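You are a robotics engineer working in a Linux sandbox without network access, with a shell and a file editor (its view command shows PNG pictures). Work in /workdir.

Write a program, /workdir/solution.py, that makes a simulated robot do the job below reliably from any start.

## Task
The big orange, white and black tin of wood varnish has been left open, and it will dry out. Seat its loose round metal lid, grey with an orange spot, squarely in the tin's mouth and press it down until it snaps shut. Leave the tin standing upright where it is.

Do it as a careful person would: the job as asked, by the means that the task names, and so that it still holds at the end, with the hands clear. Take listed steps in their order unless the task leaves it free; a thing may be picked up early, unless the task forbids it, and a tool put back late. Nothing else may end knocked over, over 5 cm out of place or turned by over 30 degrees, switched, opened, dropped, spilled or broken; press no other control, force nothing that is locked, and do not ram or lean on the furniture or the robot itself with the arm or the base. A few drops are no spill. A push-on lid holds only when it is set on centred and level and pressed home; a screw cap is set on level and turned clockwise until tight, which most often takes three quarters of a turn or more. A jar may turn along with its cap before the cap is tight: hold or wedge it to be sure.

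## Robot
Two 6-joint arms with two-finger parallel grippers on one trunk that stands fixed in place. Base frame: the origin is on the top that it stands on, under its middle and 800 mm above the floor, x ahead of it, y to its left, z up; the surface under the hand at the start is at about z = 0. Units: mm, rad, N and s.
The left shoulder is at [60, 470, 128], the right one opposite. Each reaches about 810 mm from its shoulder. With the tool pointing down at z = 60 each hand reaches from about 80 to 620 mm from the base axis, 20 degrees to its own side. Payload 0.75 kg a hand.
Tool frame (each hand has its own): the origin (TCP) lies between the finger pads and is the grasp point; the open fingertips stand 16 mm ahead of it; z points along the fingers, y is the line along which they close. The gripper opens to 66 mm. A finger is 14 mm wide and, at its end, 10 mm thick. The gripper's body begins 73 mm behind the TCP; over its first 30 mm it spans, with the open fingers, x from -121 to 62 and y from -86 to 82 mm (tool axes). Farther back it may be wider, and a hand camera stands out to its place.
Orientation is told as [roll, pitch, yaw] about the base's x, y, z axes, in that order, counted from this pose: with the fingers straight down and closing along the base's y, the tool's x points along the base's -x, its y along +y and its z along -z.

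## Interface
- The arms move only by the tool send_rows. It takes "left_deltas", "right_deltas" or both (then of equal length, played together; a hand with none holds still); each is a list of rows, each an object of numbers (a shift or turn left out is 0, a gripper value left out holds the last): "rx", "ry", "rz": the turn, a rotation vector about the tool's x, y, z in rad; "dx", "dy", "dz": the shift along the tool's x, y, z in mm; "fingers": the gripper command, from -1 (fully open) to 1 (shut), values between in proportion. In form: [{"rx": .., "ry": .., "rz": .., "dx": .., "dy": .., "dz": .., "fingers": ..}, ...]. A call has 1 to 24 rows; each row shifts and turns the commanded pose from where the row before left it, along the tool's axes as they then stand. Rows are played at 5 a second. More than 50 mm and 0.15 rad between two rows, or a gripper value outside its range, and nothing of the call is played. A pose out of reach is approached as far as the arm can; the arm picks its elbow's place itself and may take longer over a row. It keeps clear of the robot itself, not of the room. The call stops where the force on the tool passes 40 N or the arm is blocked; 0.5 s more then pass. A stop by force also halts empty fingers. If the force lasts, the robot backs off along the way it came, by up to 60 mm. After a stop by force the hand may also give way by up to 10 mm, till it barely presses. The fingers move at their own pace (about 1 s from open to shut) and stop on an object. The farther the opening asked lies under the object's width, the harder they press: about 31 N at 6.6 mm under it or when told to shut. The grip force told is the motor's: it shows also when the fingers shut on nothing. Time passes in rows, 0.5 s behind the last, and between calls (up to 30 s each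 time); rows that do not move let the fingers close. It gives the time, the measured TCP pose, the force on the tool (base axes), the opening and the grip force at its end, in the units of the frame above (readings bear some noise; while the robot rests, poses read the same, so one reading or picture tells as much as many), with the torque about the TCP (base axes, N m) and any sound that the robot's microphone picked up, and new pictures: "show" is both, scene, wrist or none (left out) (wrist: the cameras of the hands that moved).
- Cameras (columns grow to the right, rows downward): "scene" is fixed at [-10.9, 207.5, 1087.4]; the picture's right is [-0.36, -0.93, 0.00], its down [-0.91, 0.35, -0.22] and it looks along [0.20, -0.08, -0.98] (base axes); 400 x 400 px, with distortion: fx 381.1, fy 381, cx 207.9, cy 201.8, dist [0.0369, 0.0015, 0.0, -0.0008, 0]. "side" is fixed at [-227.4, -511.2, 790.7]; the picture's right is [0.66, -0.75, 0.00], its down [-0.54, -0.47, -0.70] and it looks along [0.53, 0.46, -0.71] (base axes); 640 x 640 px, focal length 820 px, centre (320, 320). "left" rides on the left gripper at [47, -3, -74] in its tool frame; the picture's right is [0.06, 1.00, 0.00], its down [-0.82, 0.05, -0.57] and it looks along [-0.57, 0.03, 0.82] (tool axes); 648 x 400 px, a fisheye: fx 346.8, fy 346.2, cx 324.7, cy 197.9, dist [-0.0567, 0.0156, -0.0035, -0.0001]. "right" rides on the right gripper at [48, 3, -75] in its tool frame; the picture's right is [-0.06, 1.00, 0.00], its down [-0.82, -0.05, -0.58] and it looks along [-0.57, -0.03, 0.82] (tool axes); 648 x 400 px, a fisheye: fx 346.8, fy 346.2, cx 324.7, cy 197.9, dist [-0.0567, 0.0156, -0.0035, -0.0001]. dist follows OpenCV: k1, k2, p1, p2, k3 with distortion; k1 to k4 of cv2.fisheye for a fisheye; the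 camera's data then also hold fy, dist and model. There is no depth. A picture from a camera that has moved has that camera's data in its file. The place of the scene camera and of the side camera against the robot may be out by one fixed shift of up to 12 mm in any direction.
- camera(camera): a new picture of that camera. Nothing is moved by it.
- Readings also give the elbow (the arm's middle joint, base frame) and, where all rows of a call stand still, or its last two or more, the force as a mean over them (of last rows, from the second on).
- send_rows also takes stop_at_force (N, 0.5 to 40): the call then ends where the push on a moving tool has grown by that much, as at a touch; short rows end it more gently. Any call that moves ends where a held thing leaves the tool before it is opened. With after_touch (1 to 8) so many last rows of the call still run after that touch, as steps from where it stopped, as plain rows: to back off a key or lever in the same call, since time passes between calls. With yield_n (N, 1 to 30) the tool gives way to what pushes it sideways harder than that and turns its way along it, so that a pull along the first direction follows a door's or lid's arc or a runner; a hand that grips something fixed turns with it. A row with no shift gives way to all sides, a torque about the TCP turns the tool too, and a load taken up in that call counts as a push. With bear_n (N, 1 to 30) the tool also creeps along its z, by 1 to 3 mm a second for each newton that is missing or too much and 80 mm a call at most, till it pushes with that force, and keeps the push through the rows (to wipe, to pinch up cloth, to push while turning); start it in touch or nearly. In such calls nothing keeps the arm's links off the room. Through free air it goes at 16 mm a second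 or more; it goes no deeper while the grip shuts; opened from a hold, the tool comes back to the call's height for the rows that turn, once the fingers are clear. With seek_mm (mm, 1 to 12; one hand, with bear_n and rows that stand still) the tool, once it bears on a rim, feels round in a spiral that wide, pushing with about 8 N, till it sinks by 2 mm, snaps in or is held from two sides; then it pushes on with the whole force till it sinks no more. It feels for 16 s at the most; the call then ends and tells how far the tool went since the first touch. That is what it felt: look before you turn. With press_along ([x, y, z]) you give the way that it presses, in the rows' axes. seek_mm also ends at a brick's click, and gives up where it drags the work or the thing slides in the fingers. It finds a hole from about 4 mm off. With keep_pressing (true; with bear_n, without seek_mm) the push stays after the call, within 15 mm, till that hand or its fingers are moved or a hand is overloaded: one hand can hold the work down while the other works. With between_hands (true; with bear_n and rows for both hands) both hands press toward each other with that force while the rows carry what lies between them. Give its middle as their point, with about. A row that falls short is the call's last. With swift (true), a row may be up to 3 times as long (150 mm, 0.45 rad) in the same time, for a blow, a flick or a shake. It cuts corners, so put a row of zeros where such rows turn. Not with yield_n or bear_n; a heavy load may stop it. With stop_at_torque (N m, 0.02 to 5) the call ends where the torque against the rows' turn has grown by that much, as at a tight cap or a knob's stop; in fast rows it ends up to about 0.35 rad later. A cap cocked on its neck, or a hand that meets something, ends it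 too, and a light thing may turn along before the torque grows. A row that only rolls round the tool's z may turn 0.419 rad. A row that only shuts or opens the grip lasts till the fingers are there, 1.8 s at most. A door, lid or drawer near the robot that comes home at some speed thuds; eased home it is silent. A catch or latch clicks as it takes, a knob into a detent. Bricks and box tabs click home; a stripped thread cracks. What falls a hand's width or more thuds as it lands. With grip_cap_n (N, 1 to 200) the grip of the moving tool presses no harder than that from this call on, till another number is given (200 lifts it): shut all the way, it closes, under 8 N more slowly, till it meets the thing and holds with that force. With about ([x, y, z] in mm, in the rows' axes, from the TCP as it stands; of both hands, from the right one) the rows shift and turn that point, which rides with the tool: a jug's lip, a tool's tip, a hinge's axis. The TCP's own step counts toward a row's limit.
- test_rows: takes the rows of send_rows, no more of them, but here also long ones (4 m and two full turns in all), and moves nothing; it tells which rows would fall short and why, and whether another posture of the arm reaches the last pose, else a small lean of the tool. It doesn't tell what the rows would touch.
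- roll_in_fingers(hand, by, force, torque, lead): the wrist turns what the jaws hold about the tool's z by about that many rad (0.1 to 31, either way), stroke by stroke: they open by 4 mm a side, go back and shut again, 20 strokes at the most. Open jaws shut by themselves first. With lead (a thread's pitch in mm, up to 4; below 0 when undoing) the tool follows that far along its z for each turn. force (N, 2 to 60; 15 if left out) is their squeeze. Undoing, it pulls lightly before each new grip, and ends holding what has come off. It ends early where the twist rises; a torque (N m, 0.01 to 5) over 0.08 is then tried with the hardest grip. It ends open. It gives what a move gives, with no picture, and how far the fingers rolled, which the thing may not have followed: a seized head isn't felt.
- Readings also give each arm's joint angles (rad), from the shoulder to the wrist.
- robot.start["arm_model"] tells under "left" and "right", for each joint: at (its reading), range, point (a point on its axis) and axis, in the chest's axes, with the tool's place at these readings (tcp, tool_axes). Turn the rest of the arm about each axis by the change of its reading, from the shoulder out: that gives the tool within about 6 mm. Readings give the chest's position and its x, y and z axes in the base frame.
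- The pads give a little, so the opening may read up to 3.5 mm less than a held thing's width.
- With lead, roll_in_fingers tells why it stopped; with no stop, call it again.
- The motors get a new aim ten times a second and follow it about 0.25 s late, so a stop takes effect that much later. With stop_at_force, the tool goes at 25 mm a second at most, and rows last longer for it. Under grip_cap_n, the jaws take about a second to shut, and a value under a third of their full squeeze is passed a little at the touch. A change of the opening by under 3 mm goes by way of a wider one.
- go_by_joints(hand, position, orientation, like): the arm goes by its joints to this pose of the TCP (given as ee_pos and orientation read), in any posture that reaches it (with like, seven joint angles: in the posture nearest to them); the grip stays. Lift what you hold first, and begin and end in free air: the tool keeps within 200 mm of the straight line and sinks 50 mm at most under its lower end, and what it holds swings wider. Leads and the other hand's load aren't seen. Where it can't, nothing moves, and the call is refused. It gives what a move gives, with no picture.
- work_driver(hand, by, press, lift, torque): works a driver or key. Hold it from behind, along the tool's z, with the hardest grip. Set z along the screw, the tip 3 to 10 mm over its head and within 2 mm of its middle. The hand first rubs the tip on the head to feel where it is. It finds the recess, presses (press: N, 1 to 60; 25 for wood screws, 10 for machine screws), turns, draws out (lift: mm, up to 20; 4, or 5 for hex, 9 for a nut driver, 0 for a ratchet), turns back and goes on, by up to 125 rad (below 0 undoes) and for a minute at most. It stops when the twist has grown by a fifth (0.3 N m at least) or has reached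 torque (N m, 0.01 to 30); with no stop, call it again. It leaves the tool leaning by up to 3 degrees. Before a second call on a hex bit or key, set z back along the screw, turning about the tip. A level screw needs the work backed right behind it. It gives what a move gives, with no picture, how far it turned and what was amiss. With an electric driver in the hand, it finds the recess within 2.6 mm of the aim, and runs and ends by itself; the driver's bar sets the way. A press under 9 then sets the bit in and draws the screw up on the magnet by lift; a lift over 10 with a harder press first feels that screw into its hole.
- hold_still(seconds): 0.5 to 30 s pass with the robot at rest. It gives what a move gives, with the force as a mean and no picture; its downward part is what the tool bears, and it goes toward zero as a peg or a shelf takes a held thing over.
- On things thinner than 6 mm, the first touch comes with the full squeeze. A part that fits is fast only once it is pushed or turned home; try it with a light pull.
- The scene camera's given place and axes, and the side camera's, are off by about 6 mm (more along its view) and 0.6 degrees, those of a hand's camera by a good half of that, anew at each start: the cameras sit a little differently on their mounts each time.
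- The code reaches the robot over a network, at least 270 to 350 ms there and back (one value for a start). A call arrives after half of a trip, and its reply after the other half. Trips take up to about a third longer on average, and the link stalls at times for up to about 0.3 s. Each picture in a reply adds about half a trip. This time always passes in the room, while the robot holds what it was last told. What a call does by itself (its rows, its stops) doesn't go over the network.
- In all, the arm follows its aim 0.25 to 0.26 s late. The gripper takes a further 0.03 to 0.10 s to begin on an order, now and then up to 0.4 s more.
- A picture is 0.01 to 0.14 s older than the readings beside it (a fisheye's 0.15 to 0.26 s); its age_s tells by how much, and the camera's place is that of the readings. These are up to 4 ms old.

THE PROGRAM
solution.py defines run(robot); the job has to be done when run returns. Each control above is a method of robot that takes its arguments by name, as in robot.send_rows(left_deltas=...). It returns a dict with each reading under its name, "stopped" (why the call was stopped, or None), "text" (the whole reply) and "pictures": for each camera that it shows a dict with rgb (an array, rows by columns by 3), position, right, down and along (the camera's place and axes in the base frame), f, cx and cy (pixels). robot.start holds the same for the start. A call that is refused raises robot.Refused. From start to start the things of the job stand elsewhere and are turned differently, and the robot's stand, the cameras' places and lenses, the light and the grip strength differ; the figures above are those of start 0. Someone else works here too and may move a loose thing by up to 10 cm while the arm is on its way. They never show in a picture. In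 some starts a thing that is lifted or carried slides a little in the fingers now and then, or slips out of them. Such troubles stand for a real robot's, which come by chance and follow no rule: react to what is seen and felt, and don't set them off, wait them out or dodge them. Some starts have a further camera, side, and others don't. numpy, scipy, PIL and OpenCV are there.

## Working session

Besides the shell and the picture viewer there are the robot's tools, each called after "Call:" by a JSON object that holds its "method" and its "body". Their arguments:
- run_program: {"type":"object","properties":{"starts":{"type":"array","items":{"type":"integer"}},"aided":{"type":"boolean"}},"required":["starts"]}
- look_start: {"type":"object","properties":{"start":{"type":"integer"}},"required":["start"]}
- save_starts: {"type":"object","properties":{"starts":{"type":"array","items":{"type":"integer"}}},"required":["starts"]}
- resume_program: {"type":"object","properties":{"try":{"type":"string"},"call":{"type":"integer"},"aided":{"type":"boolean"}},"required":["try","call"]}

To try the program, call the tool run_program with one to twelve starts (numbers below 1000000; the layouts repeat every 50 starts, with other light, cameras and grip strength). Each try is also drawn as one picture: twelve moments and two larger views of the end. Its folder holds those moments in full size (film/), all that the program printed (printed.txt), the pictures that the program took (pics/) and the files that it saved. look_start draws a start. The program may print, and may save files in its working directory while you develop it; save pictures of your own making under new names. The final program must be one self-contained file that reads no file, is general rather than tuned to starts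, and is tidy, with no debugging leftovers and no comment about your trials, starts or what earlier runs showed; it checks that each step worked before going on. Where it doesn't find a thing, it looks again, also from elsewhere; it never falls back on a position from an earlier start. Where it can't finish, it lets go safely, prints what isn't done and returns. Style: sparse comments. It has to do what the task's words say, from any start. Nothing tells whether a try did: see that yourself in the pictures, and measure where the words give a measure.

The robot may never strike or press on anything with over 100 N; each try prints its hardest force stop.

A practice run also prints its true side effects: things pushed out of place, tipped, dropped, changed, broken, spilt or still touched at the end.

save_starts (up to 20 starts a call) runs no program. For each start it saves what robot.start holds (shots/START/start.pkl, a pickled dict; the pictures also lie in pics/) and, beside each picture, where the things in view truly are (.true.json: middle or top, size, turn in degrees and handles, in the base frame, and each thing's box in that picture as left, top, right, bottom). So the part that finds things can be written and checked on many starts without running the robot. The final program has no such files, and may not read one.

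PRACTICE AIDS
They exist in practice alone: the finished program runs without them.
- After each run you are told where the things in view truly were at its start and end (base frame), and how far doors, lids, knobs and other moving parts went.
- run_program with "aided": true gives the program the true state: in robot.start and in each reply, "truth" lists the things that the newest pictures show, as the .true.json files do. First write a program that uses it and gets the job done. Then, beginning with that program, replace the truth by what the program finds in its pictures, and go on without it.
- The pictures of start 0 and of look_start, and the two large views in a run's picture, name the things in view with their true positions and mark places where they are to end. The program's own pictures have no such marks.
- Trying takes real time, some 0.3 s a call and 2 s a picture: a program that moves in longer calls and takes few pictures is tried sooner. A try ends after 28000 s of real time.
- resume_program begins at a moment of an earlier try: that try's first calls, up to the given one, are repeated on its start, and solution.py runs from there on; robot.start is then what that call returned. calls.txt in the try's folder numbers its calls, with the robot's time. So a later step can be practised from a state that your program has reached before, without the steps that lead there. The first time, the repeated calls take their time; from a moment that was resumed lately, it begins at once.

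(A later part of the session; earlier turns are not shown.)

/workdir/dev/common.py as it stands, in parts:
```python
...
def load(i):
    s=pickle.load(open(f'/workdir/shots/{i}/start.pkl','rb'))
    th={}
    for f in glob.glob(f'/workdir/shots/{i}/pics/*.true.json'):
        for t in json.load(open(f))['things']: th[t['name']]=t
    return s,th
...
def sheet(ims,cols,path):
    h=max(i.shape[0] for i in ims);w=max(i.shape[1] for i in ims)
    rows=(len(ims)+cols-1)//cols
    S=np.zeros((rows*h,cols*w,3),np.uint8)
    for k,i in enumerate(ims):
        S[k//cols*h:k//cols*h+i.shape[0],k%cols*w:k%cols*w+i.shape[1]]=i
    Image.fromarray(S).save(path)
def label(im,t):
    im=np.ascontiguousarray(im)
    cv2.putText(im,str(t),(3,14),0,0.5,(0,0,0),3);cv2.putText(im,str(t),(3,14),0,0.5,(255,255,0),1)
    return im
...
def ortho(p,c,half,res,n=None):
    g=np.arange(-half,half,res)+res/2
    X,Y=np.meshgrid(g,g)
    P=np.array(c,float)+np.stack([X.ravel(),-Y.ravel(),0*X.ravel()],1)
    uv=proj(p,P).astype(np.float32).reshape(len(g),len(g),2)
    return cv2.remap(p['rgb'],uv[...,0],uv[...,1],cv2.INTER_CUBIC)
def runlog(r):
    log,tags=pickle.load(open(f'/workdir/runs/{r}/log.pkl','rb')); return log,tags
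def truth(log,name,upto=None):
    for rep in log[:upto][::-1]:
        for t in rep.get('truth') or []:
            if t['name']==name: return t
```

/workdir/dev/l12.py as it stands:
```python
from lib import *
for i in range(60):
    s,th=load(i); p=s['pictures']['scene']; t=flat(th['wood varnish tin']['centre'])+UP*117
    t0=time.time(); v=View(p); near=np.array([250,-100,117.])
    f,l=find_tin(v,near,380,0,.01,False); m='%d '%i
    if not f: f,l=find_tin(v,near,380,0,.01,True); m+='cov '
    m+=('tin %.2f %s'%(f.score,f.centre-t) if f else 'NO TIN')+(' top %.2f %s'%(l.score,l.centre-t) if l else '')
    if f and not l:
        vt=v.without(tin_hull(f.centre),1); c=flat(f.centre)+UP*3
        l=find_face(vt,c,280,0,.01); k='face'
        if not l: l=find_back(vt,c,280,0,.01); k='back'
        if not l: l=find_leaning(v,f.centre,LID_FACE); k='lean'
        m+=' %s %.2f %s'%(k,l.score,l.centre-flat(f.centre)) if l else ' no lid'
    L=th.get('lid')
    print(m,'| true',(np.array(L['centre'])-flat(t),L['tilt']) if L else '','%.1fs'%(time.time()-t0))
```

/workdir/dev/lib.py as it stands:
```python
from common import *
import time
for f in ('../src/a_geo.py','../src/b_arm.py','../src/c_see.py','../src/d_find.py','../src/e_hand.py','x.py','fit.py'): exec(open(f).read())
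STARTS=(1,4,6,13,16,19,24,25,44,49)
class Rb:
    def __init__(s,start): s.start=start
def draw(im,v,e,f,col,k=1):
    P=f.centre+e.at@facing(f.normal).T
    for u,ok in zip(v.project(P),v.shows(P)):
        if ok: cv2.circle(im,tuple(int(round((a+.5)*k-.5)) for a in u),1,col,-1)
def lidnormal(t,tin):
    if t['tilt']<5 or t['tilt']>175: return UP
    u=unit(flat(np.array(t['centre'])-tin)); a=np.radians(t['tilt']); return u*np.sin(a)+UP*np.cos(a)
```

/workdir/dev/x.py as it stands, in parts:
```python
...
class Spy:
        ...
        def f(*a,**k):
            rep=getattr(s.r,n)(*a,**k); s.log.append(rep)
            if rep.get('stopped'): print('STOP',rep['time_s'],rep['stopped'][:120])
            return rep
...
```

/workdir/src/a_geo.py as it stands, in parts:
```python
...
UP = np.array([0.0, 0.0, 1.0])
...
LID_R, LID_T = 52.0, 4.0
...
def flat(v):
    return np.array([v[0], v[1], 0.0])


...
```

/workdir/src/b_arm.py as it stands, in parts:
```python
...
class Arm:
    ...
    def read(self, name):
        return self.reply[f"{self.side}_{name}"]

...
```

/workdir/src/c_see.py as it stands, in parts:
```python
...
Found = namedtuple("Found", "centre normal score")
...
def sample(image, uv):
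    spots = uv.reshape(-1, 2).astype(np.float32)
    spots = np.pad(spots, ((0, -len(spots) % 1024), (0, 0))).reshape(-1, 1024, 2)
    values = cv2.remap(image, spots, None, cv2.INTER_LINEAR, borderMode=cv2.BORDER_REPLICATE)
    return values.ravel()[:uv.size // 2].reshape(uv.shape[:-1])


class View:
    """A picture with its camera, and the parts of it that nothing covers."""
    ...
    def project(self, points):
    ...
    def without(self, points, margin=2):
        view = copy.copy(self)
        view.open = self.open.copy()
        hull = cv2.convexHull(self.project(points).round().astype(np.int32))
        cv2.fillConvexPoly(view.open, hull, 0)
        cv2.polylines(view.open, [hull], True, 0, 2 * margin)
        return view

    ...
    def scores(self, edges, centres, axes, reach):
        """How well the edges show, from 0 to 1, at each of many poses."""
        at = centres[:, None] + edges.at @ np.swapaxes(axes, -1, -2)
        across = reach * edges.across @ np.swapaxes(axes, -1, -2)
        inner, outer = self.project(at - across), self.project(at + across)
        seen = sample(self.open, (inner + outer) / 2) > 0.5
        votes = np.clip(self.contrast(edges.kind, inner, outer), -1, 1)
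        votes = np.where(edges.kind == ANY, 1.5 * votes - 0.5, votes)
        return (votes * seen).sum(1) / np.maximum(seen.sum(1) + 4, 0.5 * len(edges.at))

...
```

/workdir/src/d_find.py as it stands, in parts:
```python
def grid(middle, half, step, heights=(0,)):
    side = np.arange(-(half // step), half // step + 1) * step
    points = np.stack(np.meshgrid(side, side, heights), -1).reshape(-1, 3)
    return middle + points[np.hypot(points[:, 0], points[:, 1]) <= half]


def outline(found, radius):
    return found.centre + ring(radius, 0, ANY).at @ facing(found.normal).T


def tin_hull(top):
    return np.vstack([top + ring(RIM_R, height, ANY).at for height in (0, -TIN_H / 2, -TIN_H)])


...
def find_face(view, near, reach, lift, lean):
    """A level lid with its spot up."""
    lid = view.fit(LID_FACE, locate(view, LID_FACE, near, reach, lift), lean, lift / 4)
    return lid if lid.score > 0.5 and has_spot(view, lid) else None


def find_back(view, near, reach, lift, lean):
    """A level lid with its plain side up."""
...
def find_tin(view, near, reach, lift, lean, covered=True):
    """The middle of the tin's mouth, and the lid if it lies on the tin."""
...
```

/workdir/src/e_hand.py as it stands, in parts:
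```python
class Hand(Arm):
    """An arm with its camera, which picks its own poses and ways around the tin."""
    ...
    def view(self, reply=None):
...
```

View /workdir/dev/v.png

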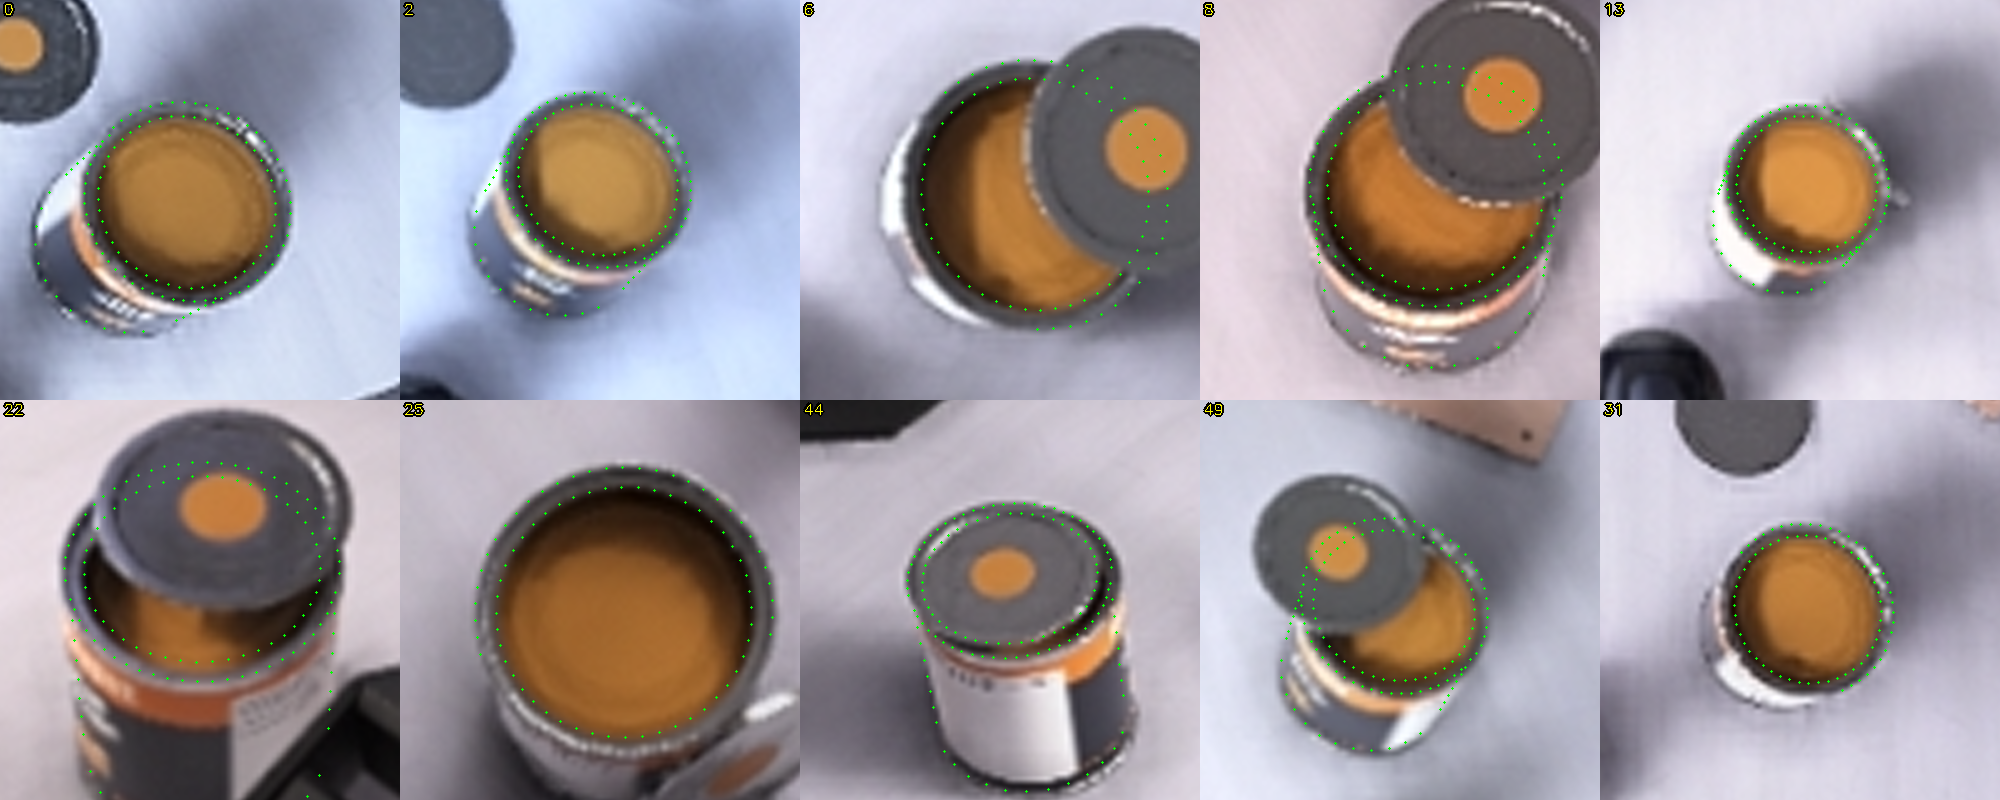

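```bash
cd /workdir/dev; python3 - <<'EOF'
import re
p='../src/c_see.py'; s=open(p).read()
s=s.replace("""        at = centres[:, None] + edges.at @ np.swapaxes(axes, -1, -2)
        across = reach""","""        at = centres[:, None] + edges.at @ np.swapaxes(axes, -1, -2)
        reach = max(reach, 1.3 * np.linalg.norm(centres.mean(0) - self.eye) / self.focal[0])
        across = reach""")
open(p,'w').write(s)
EOF
sed -i 's/,380,0,/,380,1,/g; s/,280,0,/,280,1,/g' l12.py; python3 l12.py
```

```text
0 tin 0.73 [ 2.9  8.3 -0.1] face 0.96 [133.6   9.    2. ] | true  1.4s
1 tin 0.67 [ 9.  -2.7 -0.6] lean 0.67 [-2.5 73.5 46.8] | true (array([-3., 74., 49.]), 67) 1.3s
2 tin 0.67 [13.4 -0.5 -1.1] back 0.92 [149.2  30.4   2. ] | true  1.6s
3 tin 0.79 [ 6.3  9.5 -1.1] face 0.96 [121.1   3.9   2. ] | true  1.0s
4 tin 0.71 [ 4.5 -3.9  0.9] back 0.92 [126.   98.6   3. ] | true (array([124.,  98.,   2.]), 180) 1.5s
5 tin 0.60 [12.4 -6.7  1.2] no lid | true (array([ 33., -63.,  49.]), 70) 1.2s
6 cov tin 0.79 [11.3 -8.6 -1.1] top 0.68 [ 52.1 -34.2   2. ] | true (array([ 42., -27., 119.]), 0) 1.4s
7 tin 0.73 [  3.  -17.8  -0.5] face 0.95 [ 84.1 -99.7   4. ] | true (array([ 82., -98.,   2.]), 0) 1.0s
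8 cov tin 0.61 [ -1.4 -14.7  -1.1] top 0.82 [ 19.6 -60.5   2. ] | true (array([ 21., -47., 119.]), 0) 1.8s
9 tin 0.66 [ 1.5  0.1 -1.1] back 0.91 [  75.9 -114.2    2. ] | true  1.4s
10 tin 0.91 [ -0.7 -15.    1. ] face 0.87 [  68.6 -122.4    4. ] | true (array([  67., -121.,    2.]), 0) 1.2s
11 tin 0.74 [ 2.  15.4 -1.1] back 0.90 [  78.3 -111.7    2. ] | true (array([  78., -113.,    2.]), 180) 1.4s
12 tin 0.69 [ 2.1 -6.2  0.9] face 0.96 [139.5 -32.8   2. ] | true  1.1s
13 tin 0.65 [12.5 -3.2  0.3] no lid | true  1.4s
14 tin 0.64 [15.5 -1.8 -1.2] no lid | true  1.1s
15 tin 0.65 [5.3 8.2 0.8] face 0.96 [ 38.6 110.1   2. ] | true  1.2s
16 tin 0.70 [-3.9  0.7 -0.2] back 0.91 [111.7 -83.4   3. ] | true (array([115., -83.,   2.]), 180) 1.3s
17 tin 0.90 [-4.2 -5.5  0.9] face 0.94 [ 72.  -96.2   2. ] | true  1.3s
18 tin 0.70 [1.5 6.  0.1] face 0.95 [111.3   0.1   2. ] | true (array([109.,  -2.,   2.]), 0) 1.0s
19 tin 0.65 [-0.2 -6.9  0.9] face 0.96 [139.6   5.7   2. ] | true  1.2s
20 tin 0.85 [ 4.9  0.6 -0.9] no lid | true  1.3s
21 tin 0.84 [10.3 -8.6  0.8] face 0.92 [113.8 -71.5   3.5] | true (array([114., -70.,   2.]), 0) 1.0s
22 tin 0.54 [ 8.1 12.6 -0.5] no lid | true (array([ 22.,  17., 119.]), 0) 1.6s
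23 tin 0.80 [ 2.5 10.1 -0.6] back 0.92 [144.3 -29.2   2. ] | true  1.2s
24 tin 0.68 [-6.1  9.7 -1.2] face 0.96 [  1.7 121.2   2. ] | true  1.3s
25 tin 0.79 [6.5 5.3 0.4] no lid | true (array([61., 13., 51.]), 82) 1.2s
26 tin 0.63 [12.2 -2.4 -0.6] face 0.96 [121.7 -70.1   4. ] | true (array([121., -70.,   2.]), 0) 1.3s
27 tin 0.93 [21.9  2.7 -0.6] face 0.94 [  33.2 -101.4    4. ] | true  1.1s
28 tin 0.77 [-5.4 -6.  -1.1] face 0.95 [103.5 -34.4   2. ] | true (array([103., -35.,   2.]), 0) 1.0s
29 tin 0.64 [  1.3 -12.4  -0.7] lean 0.57 [  6.9 -75.2  50.9] | true (array([  7., -74.,  48.]), 66) 1.3s
30 tin 0.81 [ 6.4  8.7 -1.1] face 0.92 [  59.5 -146.2    2.5] | true (array([  59., -148.,    2.]), 0) 1.1s
31 tin 0.86 [-3.4 -2.   0.3] back 0.92 [157.   22.3   2. ] | true (array([158.,  22.,   2.]), 180) 1.2s
32 tin 0.69 [12.7 -6.2  1.2] face 0.82 [  42.8 -127.4    2. ] | true (array([  39., -126.,    2.]), 0) 0.9s
33 tin 0.66 [ 1.   1.4 -0.2] face 0.90 [  35.2 -143.3    2. ] | true (array([  36., -145.,    2.]), 0) 0.8s
34 tin 0.87 [13.7 -6.7 -1. ] back 0.92 [   8.3 -149.7    2. ] | true (array([   8., -147.,    2.]), 180) 1.4s
35 tin 0.84 [10.2  0.3  0.4] face 0.89 [  70.2 -115.7    3. ] | true (array([  69., -116.,    2.]), 0) 0.8s
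36 tin 0.71 [-11.2   6.7   0.8] face 0.96 [  38.  -130.8    2. ] | true (array([  38., -131.,    2.]), 0) 1.2s
37 tin 0.85 [ 7.6 -4.3 -1.2] back 0.92 [144.4 -34.2   2. ] | true (array([145., -33.,   2.]), 180) 1.4s
38 tin 0.87 [11.5 -4.   0.9] face 0.94 [ 111.6 -104.3    4. ] | true (array([ 112., -103.,    2.]), 0) 1.2s
39 tin 0.67 [  4.9 -18.5   0.9] face 0.96 [127.5 -56.1   2. ] | true (array([126., -55.,   2.]), 0) 1.1s
40 tin 0.82 [ 1.5 -5.8 -1. ] face 0.92 [ 47.6 105.2   4. ] | true  1.0s
41 tin 0.58 [ 1.6  2.7 -1.2] face 0.96 [105.6  72.9   2. ] | true  0.9s
42 tin 0.87 [-3.6  8.9 -0.2] face 0.96 [120.2 -67.    2. ] | true (array([121., -70.,   2.]), 0) 1.0s
43 tin 0.64 [  6.8 -13.3  -1. ] no lid | true (array([ 49., -37.,  51.]), 83) 1.1s
44 cov tin 0.64 [-14.1  -4.1  -0.5] top 0.91 [-13.4 -13.4   2.5] | true (array([  2.,  -8., 119.]), 0) 2.0s
45 tin 0.85 [-3.8 -8.9  0.9] no lid | true  1.6s
46 tin 0.66 [9.9 5.3 0.9] face 0.96 [118.2 -90.    2. ] | true (array([116., -90.,   2.]), 0) 1.0s
47 tin 0.86 [-3.9  6.5 -1.2] face 0.96 [  94.7 -134.1    2. ] | true (array([  95., -135.,    2.]), 0) 1.1s
48 tin 0.66 [ 0.3 -5.8 -1. ] back 0.90 [  -5.7 -156.9    4. ] | true (array([  -5., -155.,    2.]), 180) 1.1s
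49 cov tin 0.62 [-0.6  6.6  1. ] top 0.83 [39.2 23.8  4. ] | true  1.7s
50 tin 0.65 [-0.5 -5.4 -1.1] face 0.96 [132.   10.9   2. ] | true  1.2s
51 tin 0.62 [-2.2 23.4 -1.2] lean 0.65 [-2.9 75.5 52.2] | true (array([-3., 74., 49.]), 67) 1.4s
52 tin 0.82 [14.1  2.8 -1.2] back 0.92 [146.4  32.7   4. ] | true (array([145.,  32.,   2.]), 180) 1.5s
53 tin 0.84 [ 4.6  0.  -1.1] face 0.96 [120.6   5.6   3.5] | true (array([120.,   4.,   2.]), 0) 1.2s
54 tin 0.57 [ 5.4  2.9 -1.2] back 0.92 [122.6 100.3   2. ] | true  1.2s
55 tin 0.67 [ 1.8 -0.4  1. ] no lid | true (array([ 33., -63.,  49.]), 70) 1.1s
56 cov tin 0.73 [ 0.1 -9.   0.6] top 0.74 [ 42.1 -34.4   3.5] | true (array([ 42., -27., 119.]), 0) 1.6s
57 tin 0.62 [-4.1  1.4  0.9] face 0.94 [ 82.3 -97.8   2. ] | true (array([ 82., -98.,   2.]), 0) 0.9s
58 cov tin 0.61 [-2.8  7.8  1.1] top 0.68 [ 17.8 -39.    4. ] | true (array([ 21., -47., 119.]), 0) 1.3s
59 tin 0.91 [0.9 1.4 0.8] back 0.90 [  77.7 -112.7    2. ] | true (array([  76., -116.,    2.]), 180) 1.1s
```

```bash
cd /workdir/dev
cat > l14.py <<'EOF'
from lib import *
cal=pickle.load(open('cal.pkl','rb'))
def bare_table(view, things):
    for t in things: view=view.without(t,8)
    smooth=[cv2.GaussianBlur(a,(0,0),1.2) for a in (view.light,view.warm)]
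    k=np.ones((5,5),np.uint8)
    g=[cv2.morphologyEx(a,cv2.MORPH_GRADIENT,k) for a in smooth]
    edge=((g[0]>0.45)|(g[1]>0.35))&(view.open>0)
    plain=(~edge&(view.open>0)).astype(np.uint8)
    n,lab=cv2.connectedComponents(plain,connectivity=4)
    return view,edge,lab,g
ims=[]
for s in STARTS:
    log,tags=runlog(f'017_start{s}'); H=Hand(Rb(log[0]),'right'); H.offset,H.mount,tin=cal[s]
    rep=log[tags['over']]; v=H.view(rep); f,l=find_tin(v,tin,30,12,.04,True); L=truth(log,'lid')
    lid=Found(np.array(L['centre'])+f.centre-flat(truth(log,'wood varnish tin')['centre'])-UP*117,lidnormal(L,tin),1)
    v2,edge,lab,g=bare_table(v,[tin_hull(f.centre),outline(lid,LID_R)])
    im=rep['pictures']['right']['rgb'].copy(); im[edge]=(255,0,0); im[v2.open==0]//=2
    ims.append(label(im,s))
sheet(ims,3,'v.png')
EOF
rm -f v.png; python3 l14.py
```

```text
Traceback (most recent call last):
  File "/workdir/dev/l14.py", line 14, in <module>
    log,tags=runlog(f'017_start{s}'); H=Hand(Rb(log[0]),'right'); H.offset,H.mount,tin=cal[s]
                                                                                       ~~~^^^
KeyError: 4
```

View /workdir/dev/v.png

```text
The path /workdir/dev/v.png does not exist. Please provide a valid path.
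```

```bash
cd /workdir/dev; python3 l10.py | grep off; rm -f v.png; python3 l14.py
```

```text
1 off [ 0.  -0.3 -0.4 -0.2  2.4  0.2] [-0.  -0.3 -0.5 -0.9  2.6  1.2] tin [-5.3 -4.1  0. ] 1.4s
4 off [ 0.  -0.4 -0.6 -0.7  2.8  1. ] [ 0.  -0.3 -0.6 -0.7  2.9  1. ] tin [-7.4  0.1  0. ] 1.2s
6 off [ 0.  -0.3 -0.1  1.6 -0.8 -1.8] [ 0.  -0.4 -0.3  1.  -0.7 -0.7] tin [ 4.1 -6.   0. ] 2.1s
13 off [ 0.  -0.7  0.5 -2.9 -1.1 -6.2] [-0.  -0.  -0.2 -5.2 -0.6 -0.7] tin [ 9.9 -2.3  0. ] 1.4s
16 off [ 0.  -0.3 -0.1 -0.9 -0.3 -4. ] [-0.  -0.3 -0.1 -0.9 -0.2 -3.9] tin [ 2.8 -2.5  0. ] 1.3s
19 off [-0.   0.1 -0.9 -2.9 -0.3  4.2] [-0.   0.1 -0.9 -2.9 -0.3  4.1] tin [ 7.4 -4.7  0. ] 1.7s
24 off [ 0.  -0.2 -0.2 -0.5  0.5 -2. ] [ 0.  -0.2 -0.2 -0.5  0.5 -1.9] tin [-1.9 -0.8  0. ] 2.2s
25 off [-0.  -0.3 -0.5  2.7 -0.6 -5.4] [-0.  -0.3 -0.5  2.7 -0.6 -5.2] tin [-0.8  2.7  0. ] 1.7s
44 off [ 0.  -0.3 -0.3  0.7  0.8  0.4] [ 0.  -0.3 -0.3  0.8  0.9  0.3] tin [-1.4  3.8  0. ] 3.8s
49 off [ 0.5  0.5 -0.1  9.7 -2.  -6.6] [-0.  -0.4 -0.   6.7  1.2 -2.5] tin [-18.3   9.7   0. ] 2.2s
```

View /workdir/dev/v.png

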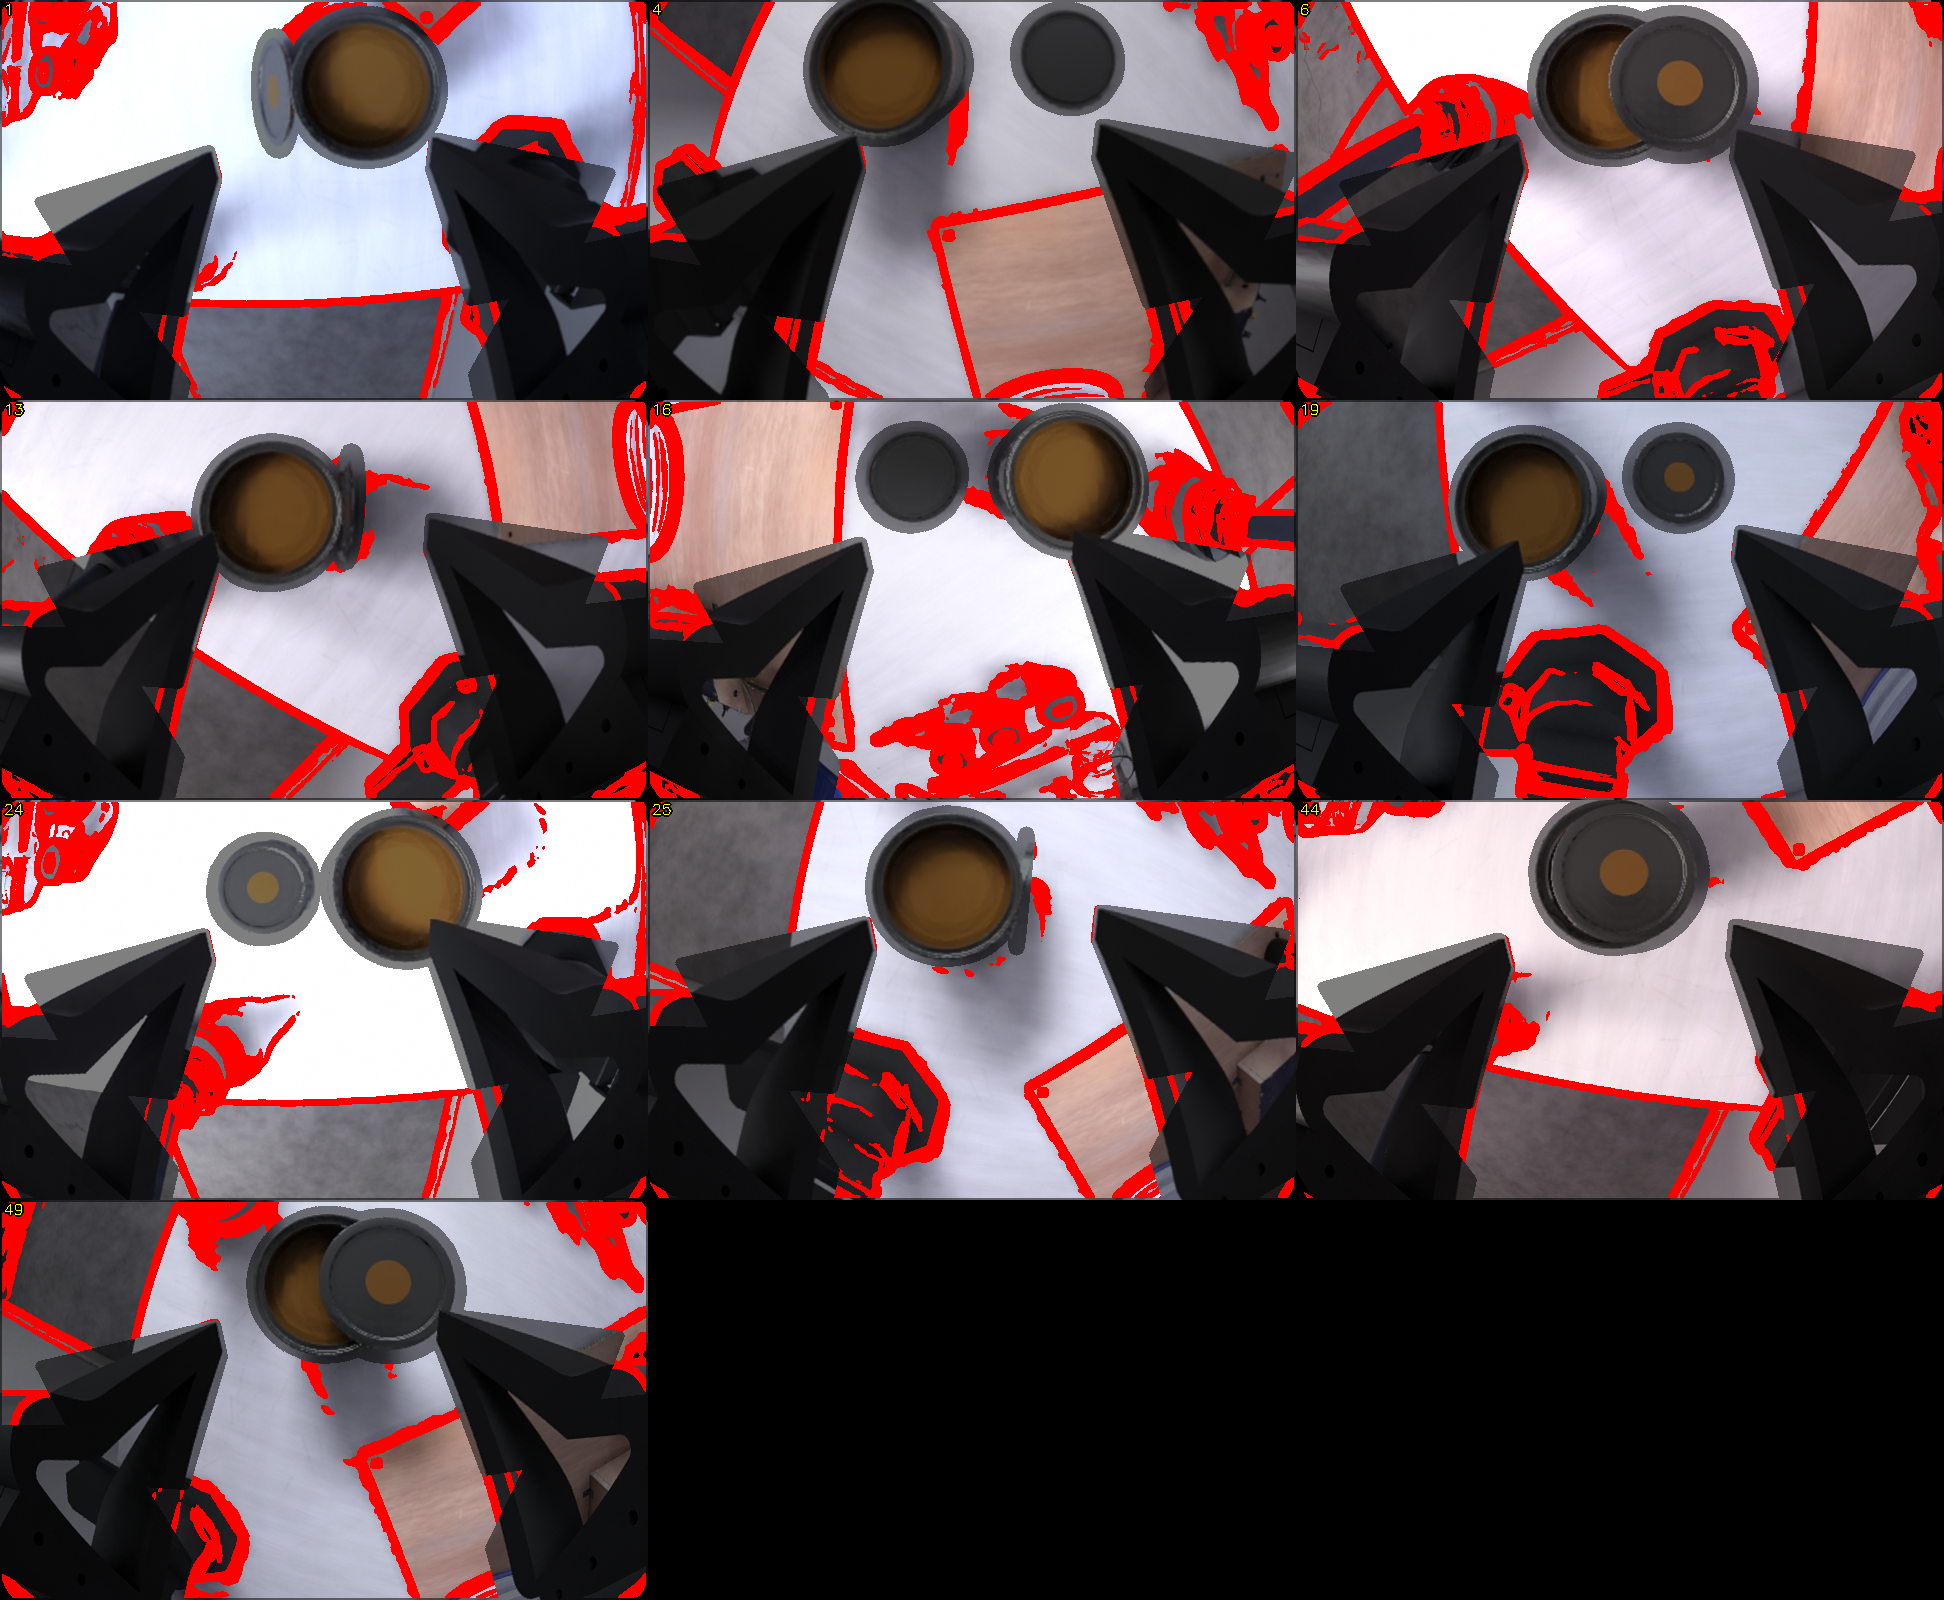

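```bash
cd /workdir/dev; cat > l14.py <<'EOF'
from lib import *
def bare_table(view, rgb, top, lid):
    for t in (tin_hull(top),)+((outline(lid,LID_R),) if lid else ()): view=view.without(t,3)
    rgb=cv2.GaussianBlur(rgb.astype(np.float32),(0,0),1)
    tint=(rgb[...,0]-rgb[...,2])/(rgb.mean(2)+15)
    around=view.project(grid(flat(top),220,10))
    around=around[sample(view.open,around)>.5]
    lights=sample(view.light,around); usual=np.percentile(lights,60)
    t0=np.median(sample(tint,around)[lights>=usual])
    odd=(tint-t0>0.13)|(view.light<usual-3.6)
    return (odd&(view.open>0)),view
ims=[]
for i in range(50):
    s,th=load(i); p=s['pictures']['scene']; t=flat(th['wood varnish tin']['centre'])+UP*117
    v=View(p); f,l=find_tin(v,t,40,1,.01,i in(6,8,22,44,49))
    if not l:
        vt=v.without(tin_hull(f.centre),1); c=flat(f.centre)+UP*3
        l=find_face(vt,c,200,1,.01) or find_back(vt,c,200,1,.01)
    odd,v2=bare_table(v,p['rgb'],f.centre,l)
    q=dict(p); im=p['rgb'].copy(); im[odd]=im[odd]//2+np.array([127,0,0],np.uint8); im[v2.open==0]//=2; q['rgb']=im
    ims.append(label(ortho(q,flat(f.centre),260,2.6),i))
sheet(ims,10,'v.png')
EOF
rm -f v.png; python3 l14.py
```

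```text
(no output)
```

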